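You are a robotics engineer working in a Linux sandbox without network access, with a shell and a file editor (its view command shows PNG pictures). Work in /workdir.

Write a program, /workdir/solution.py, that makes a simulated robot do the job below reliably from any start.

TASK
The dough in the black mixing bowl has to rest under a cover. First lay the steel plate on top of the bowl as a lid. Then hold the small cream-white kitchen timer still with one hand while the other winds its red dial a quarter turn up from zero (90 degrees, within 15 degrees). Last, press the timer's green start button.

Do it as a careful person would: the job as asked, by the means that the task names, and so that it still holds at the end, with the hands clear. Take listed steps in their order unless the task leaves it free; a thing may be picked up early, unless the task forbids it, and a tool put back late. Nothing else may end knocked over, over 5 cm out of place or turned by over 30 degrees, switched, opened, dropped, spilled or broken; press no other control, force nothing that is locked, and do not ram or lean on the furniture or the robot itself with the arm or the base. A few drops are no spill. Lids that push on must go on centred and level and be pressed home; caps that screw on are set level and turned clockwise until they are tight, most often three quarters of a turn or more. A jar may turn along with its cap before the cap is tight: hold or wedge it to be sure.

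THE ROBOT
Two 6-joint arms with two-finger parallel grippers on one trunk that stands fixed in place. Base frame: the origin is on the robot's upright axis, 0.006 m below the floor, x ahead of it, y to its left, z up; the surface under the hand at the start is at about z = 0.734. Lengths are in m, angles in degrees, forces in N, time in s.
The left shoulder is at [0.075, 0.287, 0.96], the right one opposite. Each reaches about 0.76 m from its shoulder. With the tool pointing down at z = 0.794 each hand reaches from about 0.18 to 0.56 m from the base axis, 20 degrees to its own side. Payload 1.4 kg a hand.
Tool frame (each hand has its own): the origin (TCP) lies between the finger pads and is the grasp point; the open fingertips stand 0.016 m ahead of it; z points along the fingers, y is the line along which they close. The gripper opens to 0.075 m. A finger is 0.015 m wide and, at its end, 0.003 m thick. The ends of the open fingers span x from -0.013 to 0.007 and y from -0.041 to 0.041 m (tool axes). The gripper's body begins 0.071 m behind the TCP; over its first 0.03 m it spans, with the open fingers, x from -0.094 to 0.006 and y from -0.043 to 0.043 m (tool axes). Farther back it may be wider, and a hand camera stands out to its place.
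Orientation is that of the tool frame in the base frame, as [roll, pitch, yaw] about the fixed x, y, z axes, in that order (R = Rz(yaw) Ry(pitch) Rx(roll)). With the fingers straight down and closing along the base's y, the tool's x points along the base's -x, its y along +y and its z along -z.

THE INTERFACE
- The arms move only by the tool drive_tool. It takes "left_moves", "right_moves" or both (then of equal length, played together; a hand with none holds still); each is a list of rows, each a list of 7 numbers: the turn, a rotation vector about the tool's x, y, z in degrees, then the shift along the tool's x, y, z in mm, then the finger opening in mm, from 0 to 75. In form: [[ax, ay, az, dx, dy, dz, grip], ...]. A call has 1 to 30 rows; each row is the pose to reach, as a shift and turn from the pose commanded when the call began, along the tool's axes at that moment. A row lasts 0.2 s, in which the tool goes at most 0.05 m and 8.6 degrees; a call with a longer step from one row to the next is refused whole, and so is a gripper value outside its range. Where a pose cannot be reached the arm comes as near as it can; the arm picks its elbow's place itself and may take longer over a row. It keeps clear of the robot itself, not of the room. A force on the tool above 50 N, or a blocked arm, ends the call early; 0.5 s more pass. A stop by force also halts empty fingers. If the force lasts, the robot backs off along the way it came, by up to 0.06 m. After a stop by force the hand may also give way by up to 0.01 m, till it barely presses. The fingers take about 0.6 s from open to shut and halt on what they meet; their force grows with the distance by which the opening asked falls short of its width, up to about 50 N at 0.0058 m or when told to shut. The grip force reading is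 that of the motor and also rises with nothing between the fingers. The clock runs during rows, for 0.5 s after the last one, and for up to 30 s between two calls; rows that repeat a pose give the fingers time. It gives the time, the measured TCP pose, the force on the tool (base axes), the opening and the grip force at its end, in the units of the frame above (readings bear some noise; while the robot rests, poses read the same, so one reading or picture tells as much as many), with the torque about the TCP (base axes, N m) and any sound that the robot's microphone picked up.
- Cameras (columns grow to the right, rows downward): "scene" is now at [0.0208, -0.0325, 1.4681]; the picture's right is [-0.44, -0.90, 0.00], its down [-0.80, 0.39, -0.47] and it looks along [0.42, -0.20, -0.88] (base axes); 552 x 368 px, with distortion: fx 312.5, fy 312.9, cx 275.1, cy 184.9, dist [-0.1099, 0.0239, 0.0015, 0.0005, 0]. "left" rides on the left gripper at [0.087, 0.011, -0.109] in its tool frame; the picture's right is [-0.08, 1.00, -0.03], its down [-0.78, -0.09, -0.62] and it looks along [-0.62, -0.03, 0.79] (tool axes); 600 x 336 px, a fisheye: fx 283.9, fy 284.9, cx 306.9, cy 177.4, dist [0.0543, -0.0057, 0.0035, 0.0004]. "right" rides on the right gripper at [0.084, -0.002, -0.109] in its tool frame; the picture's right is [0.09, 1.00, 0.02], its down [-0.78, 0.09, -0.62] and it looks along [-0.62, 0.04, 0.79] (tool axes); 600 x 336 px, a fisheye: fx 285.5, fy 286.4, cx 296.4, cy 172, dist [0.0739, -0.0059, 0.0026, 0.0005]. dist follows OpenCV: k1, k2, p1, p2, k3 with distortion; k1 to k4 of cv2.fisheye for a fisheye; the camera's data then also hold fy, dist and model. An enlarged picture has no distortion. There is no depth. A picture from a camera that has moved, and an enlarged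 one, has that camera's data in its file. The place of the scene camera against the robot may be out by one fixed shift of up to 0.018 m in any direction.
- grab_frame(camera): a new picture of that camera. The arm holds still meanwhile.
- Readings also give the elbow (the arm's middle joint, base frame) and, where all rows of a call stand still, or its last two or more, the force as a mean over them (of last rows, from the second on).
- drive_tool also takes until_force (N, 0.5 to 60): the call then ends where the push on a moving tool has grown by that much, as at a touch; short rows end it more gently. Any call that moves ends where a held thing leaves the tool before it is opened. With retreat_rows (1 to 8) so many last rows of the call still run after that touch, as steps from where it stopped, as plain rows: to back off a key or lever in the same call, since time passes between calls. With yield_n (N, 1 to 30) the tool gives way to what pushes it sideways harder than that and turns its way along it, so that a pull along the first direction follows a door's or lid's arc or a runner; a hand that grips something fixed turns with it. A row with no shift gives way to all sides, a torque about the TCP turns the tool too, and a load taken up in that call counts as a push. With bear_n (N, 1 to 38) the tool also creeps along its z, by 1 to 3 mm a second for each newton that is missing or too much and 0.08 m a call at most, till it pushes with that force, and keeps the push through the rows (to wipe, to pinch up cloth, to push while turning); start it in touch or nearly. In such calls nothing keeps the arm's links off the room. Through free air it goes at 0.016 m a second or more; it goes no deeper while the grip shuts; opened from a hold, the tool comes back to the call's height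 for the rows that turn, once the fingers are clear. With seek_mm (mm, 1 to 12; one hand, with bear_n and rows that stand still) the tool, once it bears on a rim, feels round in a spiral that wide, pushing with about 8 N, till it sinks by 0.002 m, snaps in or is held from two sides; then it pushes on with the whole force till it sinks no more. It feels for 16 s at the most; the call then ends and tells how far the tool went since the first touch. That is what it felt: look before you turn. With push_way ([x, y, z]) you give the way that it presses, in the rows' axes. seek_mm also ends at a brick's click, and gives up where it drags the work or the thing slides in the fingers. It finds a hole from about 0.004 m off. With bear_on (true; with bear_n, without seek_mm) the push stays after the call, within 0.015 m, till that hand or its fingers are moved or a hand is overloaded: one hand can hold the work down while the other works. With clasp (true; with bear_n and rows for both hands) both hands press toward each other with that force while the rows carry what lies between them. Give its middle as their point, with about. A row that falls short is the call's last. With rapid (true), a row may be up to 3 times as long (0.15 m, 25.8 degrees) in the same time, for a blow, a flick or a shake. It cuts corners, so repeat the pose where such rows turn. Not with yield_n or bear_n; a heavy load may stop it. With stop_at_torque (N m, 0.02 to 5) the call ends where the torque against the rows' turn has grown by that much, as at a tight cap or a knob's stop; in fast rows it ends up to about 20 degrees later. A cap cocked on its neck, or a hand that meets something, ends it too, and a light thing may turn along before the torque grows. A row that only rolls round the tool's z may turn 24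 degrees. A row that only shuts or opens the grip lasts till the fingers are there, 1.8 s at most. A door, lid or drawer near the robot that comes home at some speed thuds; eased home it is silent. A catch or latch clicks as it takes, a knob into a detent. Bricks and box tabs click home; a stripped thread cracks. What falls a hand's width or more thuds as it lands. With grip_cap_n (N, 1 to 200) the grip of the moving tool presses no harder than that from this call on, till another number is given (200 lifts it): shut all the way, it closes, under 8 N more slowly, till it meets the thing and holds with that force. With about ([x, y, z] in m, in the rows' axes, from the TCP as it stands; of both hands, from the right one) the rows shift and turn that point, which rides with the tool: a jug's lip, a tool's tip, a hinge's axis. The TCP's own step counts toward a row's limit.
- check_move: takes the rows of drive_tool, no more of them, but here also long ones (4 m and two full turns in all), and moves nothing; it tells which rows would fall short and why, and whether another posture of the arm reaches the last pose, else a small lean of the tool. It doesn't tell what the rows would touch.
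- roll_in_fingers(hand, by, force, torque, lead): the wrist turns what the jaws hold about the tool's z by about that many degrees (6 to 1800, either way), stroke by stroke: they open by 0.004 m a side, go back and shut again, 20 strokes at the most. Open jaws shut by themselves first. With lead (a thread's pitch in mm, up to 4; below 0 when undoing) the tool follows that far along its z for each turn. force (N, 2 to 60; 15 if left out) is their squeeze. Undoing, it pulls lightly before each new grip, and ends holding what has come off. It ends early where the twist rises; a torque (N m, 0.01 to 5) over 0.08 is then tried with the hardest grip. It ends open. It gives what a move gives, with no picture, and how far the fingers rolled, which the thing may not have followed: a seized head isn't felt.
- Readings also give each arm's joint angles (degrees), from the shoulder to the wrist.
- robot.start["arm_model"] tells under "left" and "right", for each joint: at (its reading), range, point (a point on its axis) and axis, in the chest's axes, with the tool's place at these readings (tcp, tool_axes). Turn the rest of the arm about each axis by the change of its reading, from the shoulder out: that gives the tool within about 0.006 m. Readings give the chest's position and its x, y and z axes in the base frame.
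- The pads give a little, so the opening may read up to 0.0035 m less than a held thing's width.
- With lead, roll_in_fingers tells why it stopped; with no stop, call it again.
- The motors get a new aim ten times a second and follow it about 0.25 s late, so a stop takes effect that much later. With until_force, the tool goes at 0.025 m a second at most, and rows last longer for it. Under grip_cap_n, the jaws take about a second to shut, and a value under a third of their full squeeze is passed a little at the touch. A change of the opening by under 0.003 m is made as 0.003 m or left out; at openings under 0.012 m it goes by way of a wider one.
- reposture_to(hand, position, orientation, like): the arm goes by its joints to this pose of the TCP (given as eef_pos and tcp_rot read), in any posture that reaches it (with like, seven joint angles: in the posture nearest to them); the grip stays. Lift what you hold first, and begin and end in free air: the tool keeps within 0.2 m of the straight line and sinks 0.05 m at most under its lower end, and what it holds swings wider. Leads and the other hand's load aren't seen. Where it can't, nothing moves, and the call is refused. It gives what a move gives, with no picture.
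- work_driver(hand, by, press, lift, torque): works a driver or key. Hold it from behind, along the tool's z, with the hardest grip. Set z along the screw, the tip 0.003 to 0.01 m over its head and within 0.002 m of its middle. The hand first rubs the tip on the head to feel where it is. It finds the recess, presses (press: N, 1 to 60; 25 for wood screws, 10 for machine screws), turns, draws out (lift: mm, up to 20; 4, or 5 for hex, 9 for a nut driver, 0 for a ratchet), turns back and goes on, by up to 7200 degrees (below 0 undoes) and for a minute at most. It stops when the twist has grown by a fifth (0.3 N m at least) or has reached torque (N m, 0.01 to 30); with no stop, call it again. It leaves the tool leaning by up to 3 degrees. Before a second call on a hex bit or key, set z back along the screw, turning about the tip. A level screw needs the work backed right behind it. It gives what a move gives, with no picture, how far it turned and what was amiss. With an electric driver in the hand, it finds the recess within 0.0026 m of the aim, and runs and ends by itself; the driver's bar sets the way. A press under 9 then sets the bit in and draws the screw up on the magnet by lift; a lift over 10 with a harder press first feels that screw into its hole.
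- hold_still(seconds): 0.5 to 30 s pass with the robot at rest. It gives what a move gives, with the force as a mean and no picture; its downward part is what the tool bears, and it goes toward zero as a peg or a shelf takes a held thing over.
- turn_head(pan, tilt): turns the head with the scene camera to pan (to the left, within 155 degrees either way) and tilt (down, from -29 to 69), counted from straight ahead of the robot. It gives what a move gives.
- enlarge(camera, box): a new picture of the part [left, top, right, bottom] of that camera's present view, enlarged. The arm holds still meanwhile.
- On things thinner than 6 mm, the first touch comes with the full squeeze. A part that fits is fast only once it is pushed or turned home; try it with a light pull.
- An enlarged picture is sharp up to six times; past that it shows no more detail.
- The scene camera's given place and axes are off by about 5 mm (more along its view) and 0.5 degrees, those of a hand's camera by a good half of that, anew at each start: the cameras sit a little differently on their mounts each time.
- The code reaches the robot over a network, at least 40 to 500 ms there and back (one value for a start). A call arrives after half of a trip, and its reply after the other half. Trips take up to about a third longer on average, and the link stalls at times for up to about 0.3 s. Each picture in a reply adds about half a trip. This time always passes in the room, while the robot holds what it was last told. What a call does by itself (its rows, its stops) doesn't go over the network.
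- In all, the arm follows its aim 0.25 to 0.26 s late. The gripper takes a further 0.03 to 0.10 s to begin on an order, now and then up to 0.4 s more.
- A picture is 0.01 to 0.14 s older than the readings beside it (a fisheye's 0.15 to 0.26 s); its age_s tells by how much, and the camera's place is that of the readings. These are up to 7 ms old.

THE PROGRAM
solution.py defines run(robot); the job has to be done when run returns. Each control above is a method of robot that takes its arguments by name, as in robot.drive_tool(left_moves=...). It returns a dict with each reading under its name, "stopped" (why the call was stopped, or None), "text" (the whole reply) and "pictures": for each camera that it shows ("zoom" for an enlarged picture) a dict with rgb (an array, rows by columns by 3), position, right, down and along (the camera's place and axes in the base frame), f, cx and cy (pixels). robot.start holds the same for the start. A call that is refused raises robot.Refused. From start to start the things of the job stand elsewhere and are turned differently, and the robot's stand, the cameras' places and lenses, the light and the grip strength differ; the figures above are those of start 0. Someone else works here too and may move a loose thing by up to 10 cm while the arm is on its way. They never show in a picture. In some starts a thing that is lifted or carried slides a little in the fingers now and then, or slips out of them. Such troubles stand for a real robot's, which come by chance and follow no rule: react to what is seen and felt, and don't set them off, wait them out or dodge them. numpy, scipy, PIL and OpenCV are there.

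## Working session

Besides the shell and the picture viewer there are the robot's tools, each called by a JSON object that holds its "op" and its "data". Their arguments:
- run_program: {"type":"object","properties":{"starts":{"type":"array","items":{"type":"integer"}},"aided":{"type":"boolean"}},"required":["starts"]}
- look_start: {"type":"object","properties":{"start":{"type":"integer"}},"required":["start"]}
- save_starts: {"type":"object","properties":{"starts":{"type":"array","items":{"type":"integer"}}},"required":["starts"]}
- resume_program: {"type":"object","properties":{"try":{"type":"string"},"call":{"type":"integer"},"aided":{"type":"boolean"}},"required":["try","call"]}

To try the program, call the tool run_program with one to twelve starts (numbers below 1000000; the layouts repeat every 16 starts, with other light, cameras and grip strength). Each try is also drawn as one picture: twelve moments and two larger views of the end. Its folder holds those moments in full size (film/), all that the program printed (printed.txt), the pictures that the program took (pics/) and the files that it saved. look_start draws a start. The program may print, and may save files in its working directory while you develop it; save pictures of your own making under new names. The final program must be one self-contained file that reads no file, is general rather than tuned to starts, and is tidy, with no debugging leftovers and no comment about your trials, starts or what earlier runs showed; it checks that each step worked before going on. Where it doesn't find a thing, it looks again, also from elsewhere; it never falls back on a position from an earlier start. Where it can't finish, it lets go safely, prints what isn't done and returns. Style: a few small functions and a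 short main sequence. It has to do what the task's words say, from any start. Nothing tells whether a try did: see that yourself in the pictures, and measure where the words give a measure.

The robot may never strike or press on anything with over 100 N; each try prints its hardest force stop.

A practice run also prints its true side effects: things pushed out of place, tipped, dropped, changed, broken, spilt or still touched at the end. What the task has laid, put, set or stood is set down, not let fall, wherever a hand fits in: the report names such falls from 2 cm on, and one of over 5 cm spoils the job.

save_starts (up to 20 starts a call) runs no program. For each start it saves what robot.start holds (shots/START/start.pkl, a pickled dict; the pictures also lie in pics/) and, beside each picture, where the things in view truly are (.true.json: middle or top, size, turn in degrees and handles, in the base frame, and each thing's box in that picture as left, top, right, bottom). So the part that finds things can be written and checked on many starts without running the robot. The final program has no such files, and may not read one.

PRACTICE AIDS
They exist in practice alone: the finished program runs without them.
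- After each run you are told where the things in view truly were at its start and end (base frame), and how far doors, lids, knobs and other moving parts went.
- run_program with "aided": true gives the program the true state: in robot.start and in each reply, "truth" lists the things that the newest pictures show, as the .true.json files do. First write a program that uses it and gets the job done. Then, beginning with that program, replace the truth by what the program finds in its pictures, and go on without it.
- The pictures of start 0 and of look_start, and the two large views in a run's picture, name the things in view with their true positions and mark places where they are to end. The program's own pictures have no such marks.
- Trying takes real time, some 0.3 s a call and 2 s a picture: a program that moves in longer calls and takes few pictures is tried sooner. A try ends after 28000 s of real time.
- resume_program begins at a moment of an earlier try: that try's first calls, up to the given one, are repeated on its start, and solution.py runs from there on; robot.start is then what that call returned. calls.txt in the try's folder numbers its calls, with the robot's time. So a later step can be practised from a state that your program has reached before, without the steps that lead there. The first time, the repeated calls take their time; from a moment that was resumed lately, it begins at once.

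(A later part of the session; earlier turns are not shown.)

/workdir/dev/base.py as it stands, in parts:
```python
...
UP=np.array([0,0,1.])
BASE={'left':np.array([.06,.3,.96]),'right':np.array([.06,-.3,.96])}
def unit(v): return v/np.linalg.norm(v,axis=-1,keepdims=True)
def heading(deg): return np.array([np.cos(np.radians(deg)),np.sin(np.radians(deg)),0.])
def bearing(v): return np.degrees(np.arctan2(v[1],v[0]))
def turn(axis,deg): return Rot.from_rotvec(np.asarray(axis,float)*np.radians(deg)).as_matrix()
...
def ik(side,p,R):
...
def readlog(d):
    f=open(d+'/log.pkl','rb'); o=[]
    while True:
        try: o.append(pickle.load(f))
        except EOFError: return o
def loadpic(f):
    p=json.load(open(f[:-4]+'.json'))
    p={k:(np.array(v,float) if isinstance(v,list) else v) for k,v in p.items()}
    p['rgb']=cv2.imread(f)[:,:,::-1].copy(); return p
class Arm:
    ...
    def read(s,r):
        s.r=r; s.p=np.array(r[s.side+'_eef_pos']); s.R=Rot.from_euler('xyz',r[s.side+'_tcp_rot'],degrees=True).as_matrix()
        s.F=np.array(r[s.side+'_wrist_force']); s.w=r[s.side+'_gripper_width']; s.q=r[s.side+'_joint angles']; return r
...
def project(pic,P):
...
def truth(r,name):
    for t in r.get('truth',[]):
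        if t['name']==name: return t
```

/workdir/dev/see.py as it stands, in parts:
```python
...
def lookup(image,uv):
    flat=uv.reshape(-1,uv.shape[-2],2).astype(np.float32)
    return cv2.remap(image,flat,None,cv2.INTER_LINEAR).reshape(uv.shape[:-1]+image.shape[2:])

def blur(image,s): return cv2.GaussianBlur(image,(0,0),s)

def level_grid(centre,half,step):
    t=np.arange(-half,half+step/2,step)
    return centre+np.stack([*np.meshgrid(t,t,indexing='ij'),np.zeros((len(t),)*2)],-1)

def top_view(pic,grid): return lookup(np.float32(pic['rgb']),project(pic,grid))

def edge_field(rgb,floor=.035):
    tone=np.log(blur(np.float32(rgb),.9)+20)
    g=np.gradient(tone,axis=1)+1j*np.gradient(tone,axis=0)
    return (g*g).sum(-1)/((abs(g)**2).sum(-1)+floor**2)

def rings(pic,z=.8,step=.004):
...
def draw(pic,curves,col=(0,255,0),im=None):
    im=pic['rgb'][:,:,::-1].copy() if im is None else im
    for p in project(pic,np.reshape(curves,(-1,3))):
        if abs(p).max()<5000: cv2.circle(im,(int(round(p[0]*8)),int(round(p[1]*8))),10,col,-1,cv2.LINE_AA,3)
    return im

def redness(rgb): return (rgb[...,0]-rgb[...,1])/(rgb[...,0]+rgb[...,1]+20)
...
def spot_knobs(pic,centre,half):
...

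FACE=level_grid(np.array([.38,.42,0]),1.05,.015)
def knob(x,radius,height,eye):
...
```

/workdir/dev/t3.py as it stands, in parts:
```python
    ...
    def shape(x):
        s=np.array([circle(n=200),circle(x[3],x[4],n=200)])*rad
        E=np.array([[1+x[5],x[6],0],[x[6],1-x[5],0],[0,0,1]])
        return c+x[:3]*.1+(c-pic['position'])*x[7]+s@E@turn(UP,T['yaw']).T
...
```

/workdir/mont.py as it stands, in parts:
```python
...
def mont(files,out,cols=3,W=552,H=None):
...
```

View /workdir/pics/a.png

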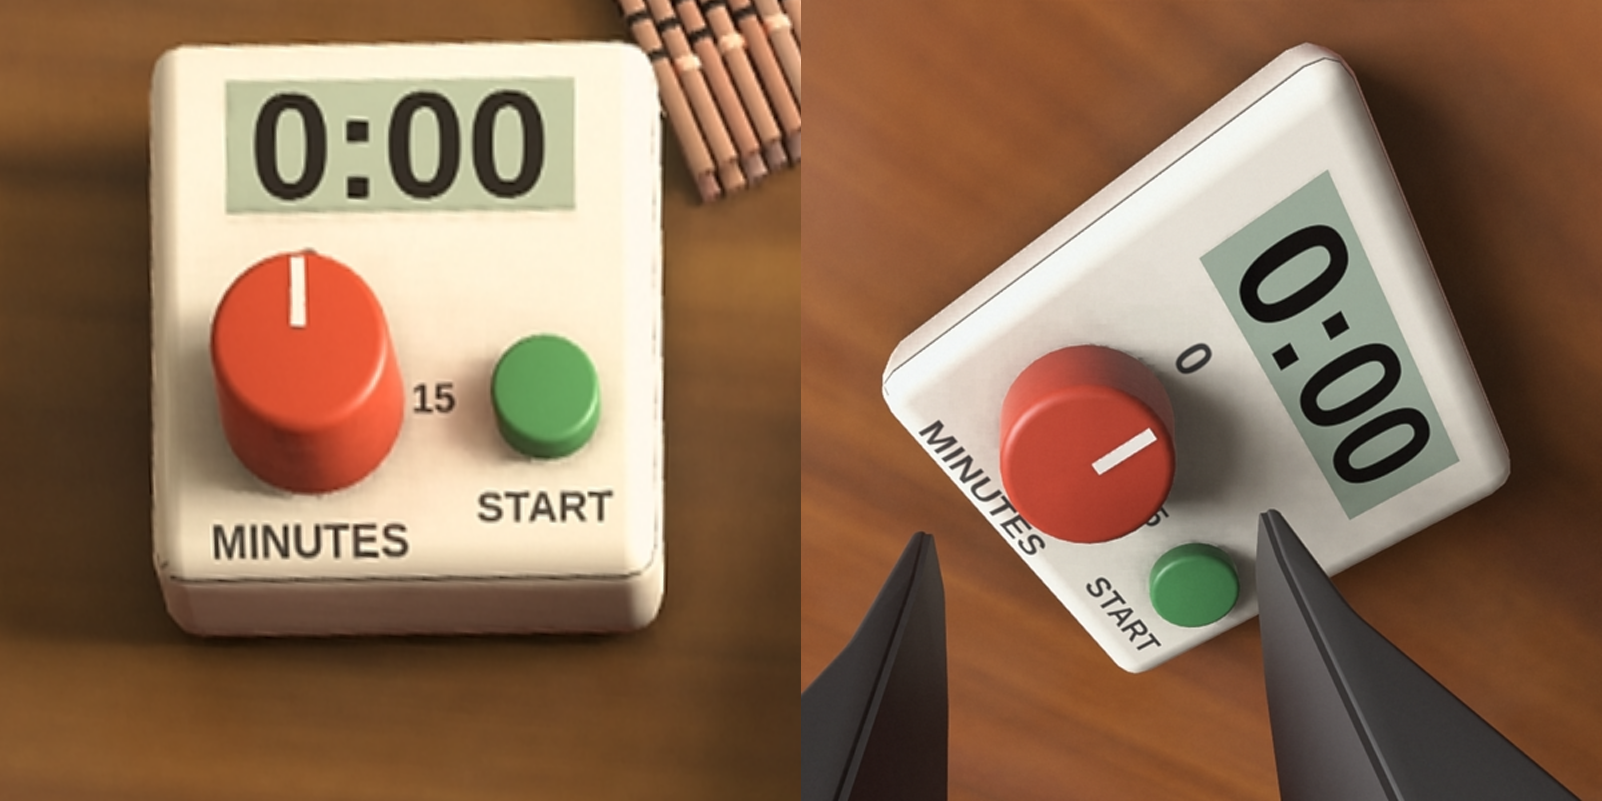

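```bash
cd /workdir/dev && python3 - <<'EOF'
s=open('see.py').read()
s=s[:s.index('FACE=level_grid')]
s+='''
def arcs(x,y,z,r,parts=4,lo=0,hi=360):
    a=np.radians(lo+(hi-lo)*(np.arange(parts*12)+.5)/(parts*12)).reshape(parts,12)
    return np.stack([x+r*np.cos(a),y+r*np.sin(a),np.full(a.shape,z)],-1)
def box(x,y,z,a,b,part=.9):
    t=np.linspace(-part,part,12); one=np.ones(12)
    return np.array([np.stack([x+a*u,y+b*v,z*one],-1) for u,v in((t,one),(t,-one),(one,t),(-one,t))])
def timer_shape(k):
    return np.vstack([box(k[0],k[1],0,k[2],k[3]),box(k[4],k[5],k[6],.5,k[7],.85),arcs(0,0,.17,k[8],3),arcs(0,0,k[9],k[10],2),arcs(k[11],k[12],k[13],k[14],2)])
K=np.array([.18,.51,.35,.132,.185,.195,-.045,.53,.172,.01,.185,.474,-.013,.045,.103])
PLATE=np.vstack([arcs(0,0,0,1,6),arcs(0,0,-.167,.89,4)])

def field_of(pic):
    field=edge_field(pic['rgb'],.02); field=np.float32(np.dstack([field.real,field.imag]))
    return .4*blur(field,.7)+.3*blur(field,2)+.3*blur(field,5)
def agreement(field,uv):
    t=np.gradient(uv,axis=-2)@[1,1j]
    return -((lookup(field,uv)@[1,1j])*np.conj(t/abs(t))**2).real
def fit_outline(pic,shape,centre,R0,across,along,tilt=0,yaw=0,stretch=0,tries=3):
    field=field_of(pic)
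    ray=unit(centre-pic['position']); side=unit(np.cross(ray,pic['right']))
    axes=np.array([side*across,np.cross(ray,side)*across,ray*along])
    def pose(x): return centre+x[:,:3]@axes,Rot.from_rotvec(x[:,3:6]*[tilt,tilt,yaw],degrees=True).as_matrix()@R0,1+x[:,6:]*stretch*UP
    def misfit(x):
        c,R,k=pose(x.T)
        P=c[:,None]+shape.reshape(-1,3)@(R*k[:,None]).transpose(0,2,1)
        return -agreement(field,project(pic,P).reshape(len(c),-1,12,2)).mean((1,2))
    runs=[optimize.differential_evolution(misfit,[(-1,1)]*7,strategy='randtobest1bin',popsize=20,recombination=.9,maxiter=200,tol=.002,seed=s,polish=False,vectorized=True,updating='deferred') for s in range(tries)]
    best=min(runs,key=lambda b:b.fun)
    c,R,k=pose(best.x[None])
    return c[0],R[0],k[0],-best.fun,[round(float(-b.fun),2) for b in runs]
def fit_timer(pic,dial,button,size,shape,tilt,stretch=0):
    eye=pic['position']
    def lifted(k): return eye+(dial-eye)*(k+.085*size/(dial-eye)[2]),eye+(button-eye)*(k+.02*size/(dial-eye)[2])
    d,b=lifted(optimize.brentq(lambda k:np.linalg.norm(np.subtract(*lifted(k))[:2])-.474*size,.3,3))
    return fit_outline(pic,shape*size,d-UP*.085*size,turn(UP,bearing(b-d)+1.5),.006,.12*np.linalg.norm(d-eye),tilt,8,stretch)
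'''
open('see.py','w').write(s)
EOF
cat > t4.py <<'EOF'
from see import *
import time,sys
sys.path.insert(0,'..'); from mont import mont
np.set_printoptions(precision=1,suppress=True,linewidth=220)
for rep in range(2):
  ims=[];fits=[]
  for d in sorted(glob.glob('../runs/007_*')):
    f=sorted(glob.glob(d+'/pics/*.png'))[3:]; log=readlog(d)
    idx=[i for i,l in enumerate(log) if l[1] in('grab_frame','enlarge')]
    r=log[idx[0]][3]; T=truth(r,'kitchen timer'); P=np.array([*truth(r,'timer dial')['centre'][:2],T['foot_top_z'][1]]); size=T['size'][0]
    s0,a,b=spot_knobs(loadpic(f[1]),np.array([.45,.2,.8]),.6)
    pic=loadpic(f[4]); s1,a,b=spot_knobs(pic,a,.08); S=timer_shape(K)
    c,R,k0,q,qs=fit_timer(pic,a,b,size,S,0,.25); ims.append(draw(pic,c+S*size*k0@R.T)[:,90:462])
    s=f"{s0:.2f} {s1:.2f} {qs} {(c-P)*1000} {(bearing(R[:,0])-T['yaw']+180)%360-180:.1f} h {k0[2]*size/T['size'][2]:.2f}"
    for k in (7,9):
        t=time.time(); pic=loadpic(f[k]); s2,a,b=spot_knobs(pic,P,.12)
        if a is None: s+=' | none'; continue
        c,R,_,q,qs=fit_timer(pic,a,b,size,S*k0,9)
        if k==9: ims.append(draw(pic,c+S*size*k0@R.T)); fits.append((pic,field_of(pic),c,R,size*k0,q))
        side=f[7].split('_')[-1][:-4]; tcp=np.array(log[idx[min(k,8)]-1][3][side+'_eef_pos']); E=R@turn(UP,-T['yaw'])
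        s+=f" | {s2:.2f} {qs} {(P-E.T@(c-tcp)-tcp)*1000} {Rot.from_matrix(E).as_rotvec(degrees=True)}"
    if rep: print(d[-2:],s)
  def mis(K): return -np.mean([agreement(F,project(pic,c+timer_shape(K)*k@R.T)).mean() for pic,F,c,R,k,q in fits if q>.4])
  b=optimize.minimize(mis,K,method='Nelder-Mead',options=dict(initial_simplex=K+np.vstack([K*0,np.eye(len(K))*.005]),maxiter=1500,adaptive=True))
  print(mis(K),b.fun,np.round(b.x,3).tolist()); K=b.x
print(time.time()-t)
mont(ims,'../pics/a.png',8,200)
EOF
time python3 t4.py
```

```text
-0.5727762452511151 -0.5970043684622613 [0.181, 0.509, 0.35, 0.134, 0.183, 0.207, -0.042, 0.54, 0.169, 0.011, 0.189, 0.473, -0.013, 0.045, 0.104]
t1 0.14 0.15 [0.69, 0.69, 0.69] [15.  -4.6 -6.7] -0.2 h 4.23 | 0.17 [0.66, 0.66, 0.66] [-3.3 -1.2 13.6] [-0.3  0.9  0.4] | 0.14 [0.62, 0.62, 0.62] [-1.2 -0.8 11.2] [-0.2 -0.1  0.4]
10 0.09 0.10 [0.52, 0.52, 0.52] [ 18.2  20.4 -18.9] -3.2 h 4.37 | 0.10 [0.39, 0.39, 0.39] [ 17.8 -15.5  32. ] [-0.5 -9.1 -8.2] | 0.13 [0.35, 0.35, 0.35] [-2.6 -4.4 10.5] [ 1.6 -0.5 -5. ]
12 0.07 0.12 [0.66, 0.67, 0.67] [8.9 0.2 6.2] -1.1 h 4.10 | 0.10 [0.61, 0.61, 0.61] [-0.9  1.6  1.5] [ 0.6  0.5 -0.1] | 0.13 [0.67, 0.67, 0.67] [-2.2  1.5  2.1] [1.1 1.4 0.3]
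14 0.12 0.14 [0.68, 0.68, 0.68] [ 18.9  -0.6 -17.5] -0.7 h 4.24 | 0.11 [0.66, 0.66, 0.66] [-0.1 -3.7  7.1] [-0.8  1.1  3.5] | 0.13 [0.71, 0.71, 0.71] [-2.  -0.3  2.1] [0.5 2.6 3.4]
15 0.11 0.14 [0.67, 0.67, 0.67] [ 14.1  -1.1 -25.6] 0.5 h 4.41 | 0.13 [0.6, 0.6, 0.6] [-6.1 11.   6.8] [-0.6 -3.1  0. ] | 0.12 [0.64, 0.64, 0.64] [-3.7  9.9  6.6] [-1.5 -3.4 -0.3]
t2 0.10 0.10 [0.69, 0.69, 0.69] [ 6.   5.5 -3.6] 0.2 h 4.07 | 0.11 [0.66, 0.66, 0.66] [-0.7  1.   5.4] [-0.1 -1.9  1.4] | 0.11 [0.32, 0.32, 0.32] [ 5.5 -1.6 -1. ] [-2.8 -3.8 90.5]
t3 0.11 0.13 [0.68, 0.68, 0.68] [ 8.3 -1.  -4.7] -0.6 h 4.12 | 0.14 [0.66, 0.66, 0.66] [ 5.  -1.9  2.1] [-1.5  1.3 -0.8] | 0.12 [0.44, 0.43, 0.43] [2.6 0.8 9.3] [ 3.8 -1.1  1.9]
t4 0.14 0.15 [0.71, 0.71, 0.71] [14.4  2.3  5.2] -0.4 h 4.03 | 0.15 [0.67, 0.67, 0.67] [-6.8 -7.6  8.6] [1.5 2.3 3.7] | 0.08 [0.56, 0.56, 0.56] [-12.6  46.7   6.4] [0.9 0.1 0.5]
t5 0.15 0.16 [0.71, 0.71, 0.71] [-2.1  8.   4.7] 0.7 h 4.01 | 0.14 [0.69, 0.69, 0.69] [ 1.5 14.9 -2.6] [ 1.6 -4.4  0.8] | 0.17 [0.72, 0.72, 0.72] [ 0.3 11.  -1.3] [-0.4 -3.7  0.6]
t6 0.19 0.20 [0.65, 0.65, 0.65] [12.8  0.9  7.1] 0.7 h 4.40 | 0.16 [0.56, 0.56, 0.56] [-1.3  2.2 -1.1] [-0.7 -1.3 -3.4] | 0.13 [0.41, 0.41, 0.38] [-3.8  4.2 -9.3] [8.8 4.1 1.7]
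t7 0.08 0.12 [0.69, 0.69, 0.69] [13.1  2.1 -7.1] -0.3 h 4.11 | 0.13 [0.47, 0.47, 0.47] [-24.3 -18.6  29.2] [-9.5  8.2 -4. ] | 0.13 [0.37, 0.38, 0.37] [-13.1  -6.5  31.4] [-9.6  8.4 -4.2]
t9 0.19 0.20 [0.68, 0.68, 0.68] [ 5.  17.7 -8.3] -0.3 h 4.15 | 0.13 [0.6, 0.6, 0.6] [-6.6 -5.1 12.1] [0.9 0.1 1.4] | 0.15 [0.66, 0.66, 0.66] [-5.5 -7.1  8.8] [0.4 0.6 1.3]
-0.6036427130358394 -0.6053197057988192 [0.18, 0.508, 0.351, 0.134, 0.182, 0.207, -0.041, 0.54, 0.168, 0.015, 0.189, 0.472, -0.014, 0.045, 0.106]
1.539445161819458
real	0m31.314s
user	0m31.076s
sys	0m0.528s
```

```bash
cd /workdir/dev && python3 - <<'EOF'
s=open('see.py').read()
s=s[:s.index('def fit_timer')]
s+='''
K=np.array([0.18, 0.508, 0.351, 0.134, 0.182, 0.207, -0.041, 0.54, 0.168, 0.015, 0.189, 0.472, -0.014, 0.045, 0.106])
BUTTON=np.array([.473,-.013,.045])
def spot_timer(pic,centre,half):
    grid=level_grid(centre,half,.002); red=blur(redness(top_view(pic,grid)),1.5)
    white=blur(np.float32(pic['rgb'].min(-1)),.002*pic['f']/np.linalg.norm(centre-pic['position']))
    face=level_grid(np.array([.18,.21,0]),.72,.06).reshape(-1,3)
    slope=(centre-pic['position'])/(pic['position']-centre)[2]
    dial=arcs(0,0,.09,.12).reshape(-1,3)
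    want=(abs(face-[.18,.21,0]).max(1)<.52)&(np.linalg.norm(face,axis=1)>.2)&(np.linalg.norm(face-BUTTON,axis=1)>.12)
    want=np.append(want,np.zeros(len(dial))); want=unit(want-want.mean())
    yaw,size=[a.ravel() for a in np.meshgrid(np.arange(0,360,4),np.geomspace(.06,.125,20))]
    R=Rot.from_euler('z',yaw,degrees=True).as_matrix()
    spots=(np.vstack([face,dial])-BUTTON)@R.transpose(0,2,1)*size[:,None,None]
    best=(0,None,None,None)
    peaks=np.argwhere((red==ndimage.minimum_filter(red,15))&(red<-.06))
    for i,j in sorted(peaks,key=lambda p:red[tuple(p)])[:25]:
        button=grid[(np.linalg.norm(grid-grid[i,j],axis=-1)<.018)&(red<.5*red[i,j])].mean(0)
        seen=lookup(white,project(pic,button+spots))
        score=unit(seen-seen.mean(1,keepdims=True)+1e-6)@want
        k=score.argmax()
        if score[k]>best[0]: best=(score[k],button,R[k],size[k])
    return best
def fit_timer(pic,spot,size,shape,tilt,stretch=0):
    eye=pic['position']; _,b,R,s=spot
    b=eye+(b-eye)*size/s
    top=shape[-1].mean(0)*UP+BUTTON*[1,1,0]
    c,R,k,q,qs=fit_outline(pic,(shape-top)*size,b,R,.006,.15*np.linalg.norm(b-eye),tilt,15,stretch)
    return c-R@(top*k*size),R,k,q,qs
'''
open('see.py','w').write(s)
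s=open('t4.py').read()
s=s.replace("s0,a,b=spot_knobs(loadpic(f[1]),np.array([.45,.2,.8]),.6)","s0,a,*_=spot_timer(loadpic(f[1]),np.array([.45,.2,.8]),.6)")
s=s.replace("s1,a,b=spot_knobs(pic,a,.08)","sp=spot_timer(pic,a,.08); s1=sp[0]").replace("fit_timer(pic,a,b,","fit_timer(pic,sp,").replace("s2,a,b=spot_knobs(pic,P,.12)","sp=spot_timer(pic,P,.12); s2,a=sp[:2]")
open('t4.py','w').write(s)
EOF
time python3 t4.py
```

```text
-0.6584101008841067 -0.6604180270284824 [0.181, 0.508, 0.35, 0.134, 0.181, 0.207, -0.041, 0.539, 0.168, 0.013, 0.19, 0.472, -0.013, 0.045, 0.105]
t1 0.80 0.79 [0.69, 0.69, 0.69] [14.3 -4.8 -5.6] -0.2 h 4.20 | 0.77 [0.66, 0.66, 0.66] [-2.8 -2.  12.4] [-0.8  0.9  0.3] | 0.69 [0.62, 0.62, 0.62] [-1.3 -0.6 10.5] [-0.2  0.2  0.4]
10 0.76 0.73 [0.65, 0.65, 0.65] [ 14.6  15.4 -10.3] -0.4 h 4.17 | 0.74 [0.63, 0.63, 0.63] [-2.  -4.7  5.1] [ 0.5 -1.4 -0.8] | 0.70 [0.63, 0.63, 0.63] [-2.1 -4.8  1.5] [ 1.1 -0.3 -0.7]
12 0.77 0.75 [0.67, 0.67, 0.67] [8.7 0.2 6.5] -1.1 h 4.12 | 0.80 [0.61, 0.61, 0.61] [-0.4  1.8  1.7] [ 0.8  0.2 -0.3] | 0.78 [0.68, 0.68, 0.68] [-1.8  1.9  1.6] [1.3 1.  0.1]
14 0.79 0.77 [0.68, 0.68, 0.68] [ 18.5  -0.6 -16.7] -0.5 h 4.18 | 0.76 [0.66, 0.66, 0.66] [-1.1 -4.3  6.1] [-1.2  1.7  3.4] | 0.73 [0.71, 0.71, 0.71] [-1.9 -0.5  1.9] [0.4 2.6 3.4]
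15 0.79 0.78 [0.67, 0.67, 0.67] [ 13.1  -1.2 -23.7] 0.4 h 4.34 | 0.80 [0.6, 0.6, 0.6] [-6.5 11.2  6.1] [-0.6 -2.8  0.1] | 0.75 [0.65, 0.65, 0.65] [-3.8  9.8  6.3] [-1.6 -3.2 -0.3]
t2 0.85 0.84 [0.69, 0.69, 0.69] [ 6.3  5.6 -4. ] 0.2 h 4.04 | 0.83 [0.66, 0.66, 0.66] [-1.1  1.   5.1] [-0.2 -1.6  1.6] | 0.77 [0.67, 0.67, 0.68] [-1.4  1.8  1.3] [-0.7 -1.4  1.2]
t3 0.83 0.81 [0.68, 0.68, 0.68] [ 8.1 -1.  -4.4] -0.6 h 4.15 | 0.82 [0.66, 0.66, 0.66] [ 6.1 -2.5  2. ] [-1.8  0.8 -1. ] | 0.76 [0.69, 0.69, 0.69] [ 5.5  0.2 -0.5] [-0.6  1.8 -1. ]
t4 0.82 0.81 [0.71, 0.71, 0.71] [13.9  2.1  6.1] -0.4 h 4.08 | 0.81 [0.67, 0.67, 0.67] [-6.1 -7.3  7.4] [1.5 2.3 3.7] | 0.69 [0.62, 0.62, 0.62] [-12.9  48.1   3.6] [1.2 1.4 1. ]
t5 0.87 0.87 [0.71, 0.71, 0.71] [-2.1  7.9  4.6] 0.7 h 4.04 | 0.88 [0.69, 0.69, 0.69] [ 2.4 14.4 -2.7] [ 1.3 -4.7  0.9] | 0.86 [0.72, 0.72, 0.72] [ 0.4 11.2 -1.6] [-0.3 -3.6  0.7]
t6 0.84 0.83 [0.65, 0.65, 0.65] [18.6  3.2 -0.6] 0.5 h 4.09 | 0.79 [0.57, 0.57, 0.57] [-2.3  3.7 -0.8] [-0.2 -0.9 -3.4] | 0.75 [0.6, 0.6, 0.6] [-2.3  1.6 -1.8] [-1.3 -0.4 -2.9]
t7 0.80 0.82 [0.69, 0.69, 0.69] [12.5  1.9 -6.1] -0.2 h 4.05 | 0.78 [0.66, 0.66, 0.66] [0.6 0.8 5.8] [ 1.3 -2.4 -3.3] | 0.74 [0.68, 0.68, 0.68] [-2.4  2.   2.8] [ 1.7 -1.2 -3.7]
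t9 0.82 0.82 [0.68, 0.68, 0.68] [ 4.2 16.4 -6.5] -0.3 h 4.18 | 0.81 [0.6, 0.6, 0.6] [-6.1 -5.1 12.2] [1.  0.  1.2] | 0.78 [0.66, 0.66, 0.66] [-5.7 -8.  10.7] [-0.2 -0.1  1.3]
-0.6606895728099486 -0.6616282101024938 [0.181, 0.508, 0.35, 0.133, 0.18, 0.208, -0.038, 0.537, 0.168, 0.01, 0.19, 0.472, -0.013, 0.046, 0.105]
1.9706110954284668
real	0m39.130s
user	0m46.893s
sys	0m2.671s
```

```bash
cd /workdir
cd dev && cat > t6.py <<'EOF'
from see import *
import sys
sys.path.insert(0,'..'); from mont import mont
ims=[]
for d in sorted(glob.glob('../runs/007_*')):
    f=sorted(glob.glob(d+'/pics/*.png'))[3:]; log=readlog(d)
    idx=[i for i,l in enumerate(log) if l[1] in('grab_frame','enlarge')]
    side=f[7].split('_')[-1][:-4]; r=log[idx[8]-1][3]; p=np.array(r[side+'_eef_pos']); R=Rot.from_euler('xyz',r[side+'_tcp_rot'],degrees=True).as_matrix(); w=r[side+'_gripper_width']
    pic=loadpic(f[9])
    tip=p+R@[0,0,.016]; ray=unit(tip-pic['position']); v=unit(np.cross(ray,R[:,1]))
    a,b=np.meshgrid(np.arange(-.04,.04,.0002),np.arange(-.012,.02,.0002))
    im=np.uint8(top_view(pic,tip+a[...,None]*R[:,1]+b[...,None]*v))[:,:,::-1].copy()
    for s in(-1,1): cv2.drawMarker(im,(int(200+s*w/2/.0002),60),(0,255,0),0,14)
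    ims.append(im); print(np.round(R.T@(pic['position']-p),4),w,end='; ')
mont(ims,'../pics/a.png',4,400)
EOF
python3 t6.py
```

```text
[ 0.0869  0.0077 -0.1077] 0.0503; [ 0.0858  0.006  -0.1096] 0.0499; [ 0.0836 -0.0068 -0.1099] 0.0495; [ 0.0866  0.0116 -0.1081] 0.0504; [ 0.085   0.0115 -0.1061] 0.0498; [ 0.0862  0.0048 -0.1086] 0.0496; [ 0.0794  0.0038 -0.1058] 0.0498; [ 0.0785  0.0073 -0.1053] 0.0498; [ 0.0816  0.0024 -0.1052] 0.0495; [ 0.0856  0.0121 -0.1102] 0.0502; [ 0.0815  0.0112 -0.1052] 0.0497; [ 0.0756  0.0084 -0.1046] 0.0496; 
```

View /workdir/pics/a.png

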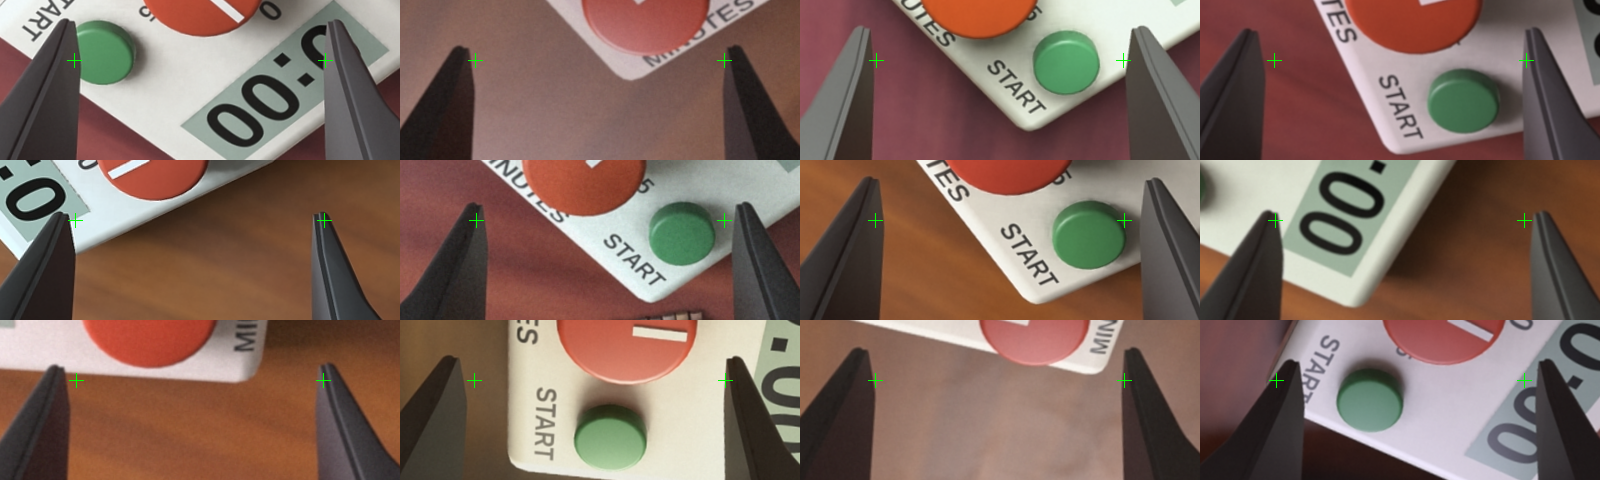

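```bash
cd /workdir/dev && cat > t7.py <<'EOF'
from see import *
np.set_printoptions(precision=2,suppress=True,linewidth=220)
def joints(side,p,R):
    q,L=ik(side,p,R); W=p-R@[.044,0,.1661]; out=heading(q[0]); n=np.cross(UP,out); z=R[:,2]; d=unit(z-n*(z@n))
    S=BASE[side]+.02*out; E=S+.264*turn(n,q[1])@UP
    return q,[(BASE[side],UP),(S,n),(E,n),(W-.0741*d,n),(W,np.cross(d,n)),(W,z)]
log=readlog('../runs/006_start0'); X=[];Y=[]
for n,name,kw,r in log:
    if name=='reposture_to' and kw['hand']=='right': cp=np.array(kw['position']); cR=Rot.from_euler('xyz',kw['orientation'],degrees=True).as_matrix()
    elif name=='drive_tool':
        row=np.array(kw['right_moves'][-1]); cp=cp+cR@row[3:6]/1000; cR=cR@Rot.from_rotvec(row[:3],degrees=True).as_matrix()
    else: continue
    p=np.array(r['right_eef_pos']); R=Rot.from_euler('xyz',r['right_tcp_rot'],degrees=True).as_matrix()
    q,J=joints('right',p,R); F=np.array(r['right_wrist_force']); T=np.array(r['right_ft_torque'])
    tau=np.array([a@(np.cross(p-o,F)+T) for o,a in J]); dq=q-ik('right',cp,cR)[0]
    X.append(np.radians(dq));Y.append(tau)
    if n in(8,11,13,19,28,38,44): print(n,dq,tau)
X,Y=np.array(X),np.array(Y); print('kp',(X*Y).sum(0)/(X*X).sum(0))
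# finger outline
import pickle
def fingers(k,w):
    t=np.linspace(0,1,12)[:,None]
    P=lambda x,y,z:np.array([x,w*500+y,z])/1000
    A=P(k[0],k[1],16); B=P(k[2],k[3],-4); C=P(k[4],0,15); D=P(k[5],0,8); E=P(k[6],k[7],-4); F=P(k[8],.3,16); G=P(k[8],k[1]-.3,16)
    one=np.array([a+(b-a)*t for a,b in((A,B),(C,D),(D,E),(F,G))])
    return np.vstack([one,one*[1,-1,1]])
data=[]
for d in sorted(glob.glob('../runs/007_*')):
    f=sorted(glob.glob(d+'/pics/*.png'))[3:]; log=readlog(d)
    idx=[i for i,l in enumerate(log) if l[1] in('grab_frame','enlarge')]
    side=f[7].split('_')[-1][:-4]; data.append((loadpic(f[9]),log[idx[8]-1][3],side))
for d in glob.glob('../shots/*/start.pkl'):
    s=pickle.load(open(d,'rb'))
    for side in BASE: data.append((s['pictures'][side],s,side))
k=np.array([6,3,6,6,3,-3,-14,0,6.])
for rep in range(3):
    fits=[];off=[]
    for pic,r,side in (data if rep==2 else data[:12]):
        p=np.array(r[side+'_eef_pos']); R=Rot.from_euler('xyz',r[side+'_tcp_rot'],degrees=True).as_matrix(); w=r[side+'_gripper_width']
        c,_,_,q,qs=fit_outline(pic,fingers(k,w),p,R,.008,.012); fits.append((pic,field_of(pic),c,R,w)); off.append([*R.T@(c-p)*1000,q])
    off=np.array(off)
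    if rep==2: break
    def mis(k): return -np.mean([agreement(F,project(pic,c+fingers(k,w)@R.T)).mean() for pic,F,c,R,w in fits])+.002*((k[0]-6)**2+(k[2]-6)**2+k[7]**2)
    b=optimize.minimize(mis,k,method='Nelder-Mead',options=dict(initial_simplex=k+np.vstack([k*0,np.eye(len(k))*1.5]),maxiter=1000,adaptive=True)); print(mis(k),b.fun,b.x); k=b.x
print(off[:12]); g=off[off[:,3]>.45]; print(len(g),len(off),g.mean(0),g.std(0))
import sys
sys.path.insert(0,'..'); from mont import mont
ims=[]
for pic,F,c,R,w in fits[:12]:
    im=draw(pic,c+fingers(k,w)[:,::3]@R.T); u=project(pic,c+R@[0,0,.008]).astype(int)+300
    ims.append(np.pad(im,((300,300),(300,300),(0,0)))[u[1]-70:u[1]+70,u[0]-200:u[0]+200])
mont(ims,'../pics/a.png',4,400)
EOF
time python3 t7.py
```

```text
8 [-0.16 -0.1  -0.14 -0.24  0.14  0.  ] [-0.22 -0.37 -0.28 -0.09 -0.05  0.05]
11 [-0.68 -2.22  1.21  1.14  0.63 -0.55] [-0.63 -2.72  1.49  0.35  0.45 -0.05]
13 [-1.18 -4.2   1.31  2.74  1.7  -0.42] [-1.97 -5.16  2.51  0.05  0.5   0.03]
19 [-0.08  0.94  0.91  1.43 -0.5  -0.02] [-0.04  1.2   0.78  0.27 -0.34 -0.01]
28 [-0.1  -0.22  1.74  1.35 -0.62 -0.13] [ 0.51  1.8   3.55  2.41  0.22 -0.46]
38 [-0.08 -0.97 -0.42  2.3   0.13 -0.1 ] [-0.   -0.15  1.12  1.04  0.14 -0.17]
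44 [ 0.05  0.73 -0.36 -0.37 -0.09  0.14] [-0.22 -0.01 -1.53 -1.2  -0.18  0.2 ]
kp [74.24 62.64 90.34 10.33  8.3  12.07]
-0.5385095947969231 -0.5913198394544187 [  5.21   3.53   6.2    6.59   3.99  -6.36 -12.33  -0.53   5.99]
-0.6108572056223087 -0.6222666955809839 [  5.33   3.51   6.6    6.35   3.21  -7.73 -15.37  -0.26   6.  ]
[[-0.57  0.06  6.8   0.58]
 [-2.41 -0.35  0.01  0.67]
 [ 2.47 -0.23 -0.68  0.59]
 [ 2.48 -1.   -1.1   0.61]
 [-7.62 -2.14  5.47  0.66]
 [-2.88  1.83  1.74  0.61]
 [ 4.47  2.32 -0.69  0.62]
 [-3.77  1.17  0.19  0.7 ]
 [-2.5  -1.54  0.99  0.68]
 [ 1.41 -0.75 -2.49  0.59]
 [ 0.35 -0.48  2.15  0.67]
 [-6.43  3.65  8.59  0.55]]
64 64 [ 0.42 -0.18  1.77  0.62] [2.93 1.81 2.85 0.04]
real	0m18.216s
user	0m17.618s
sys	0m0.635s
```

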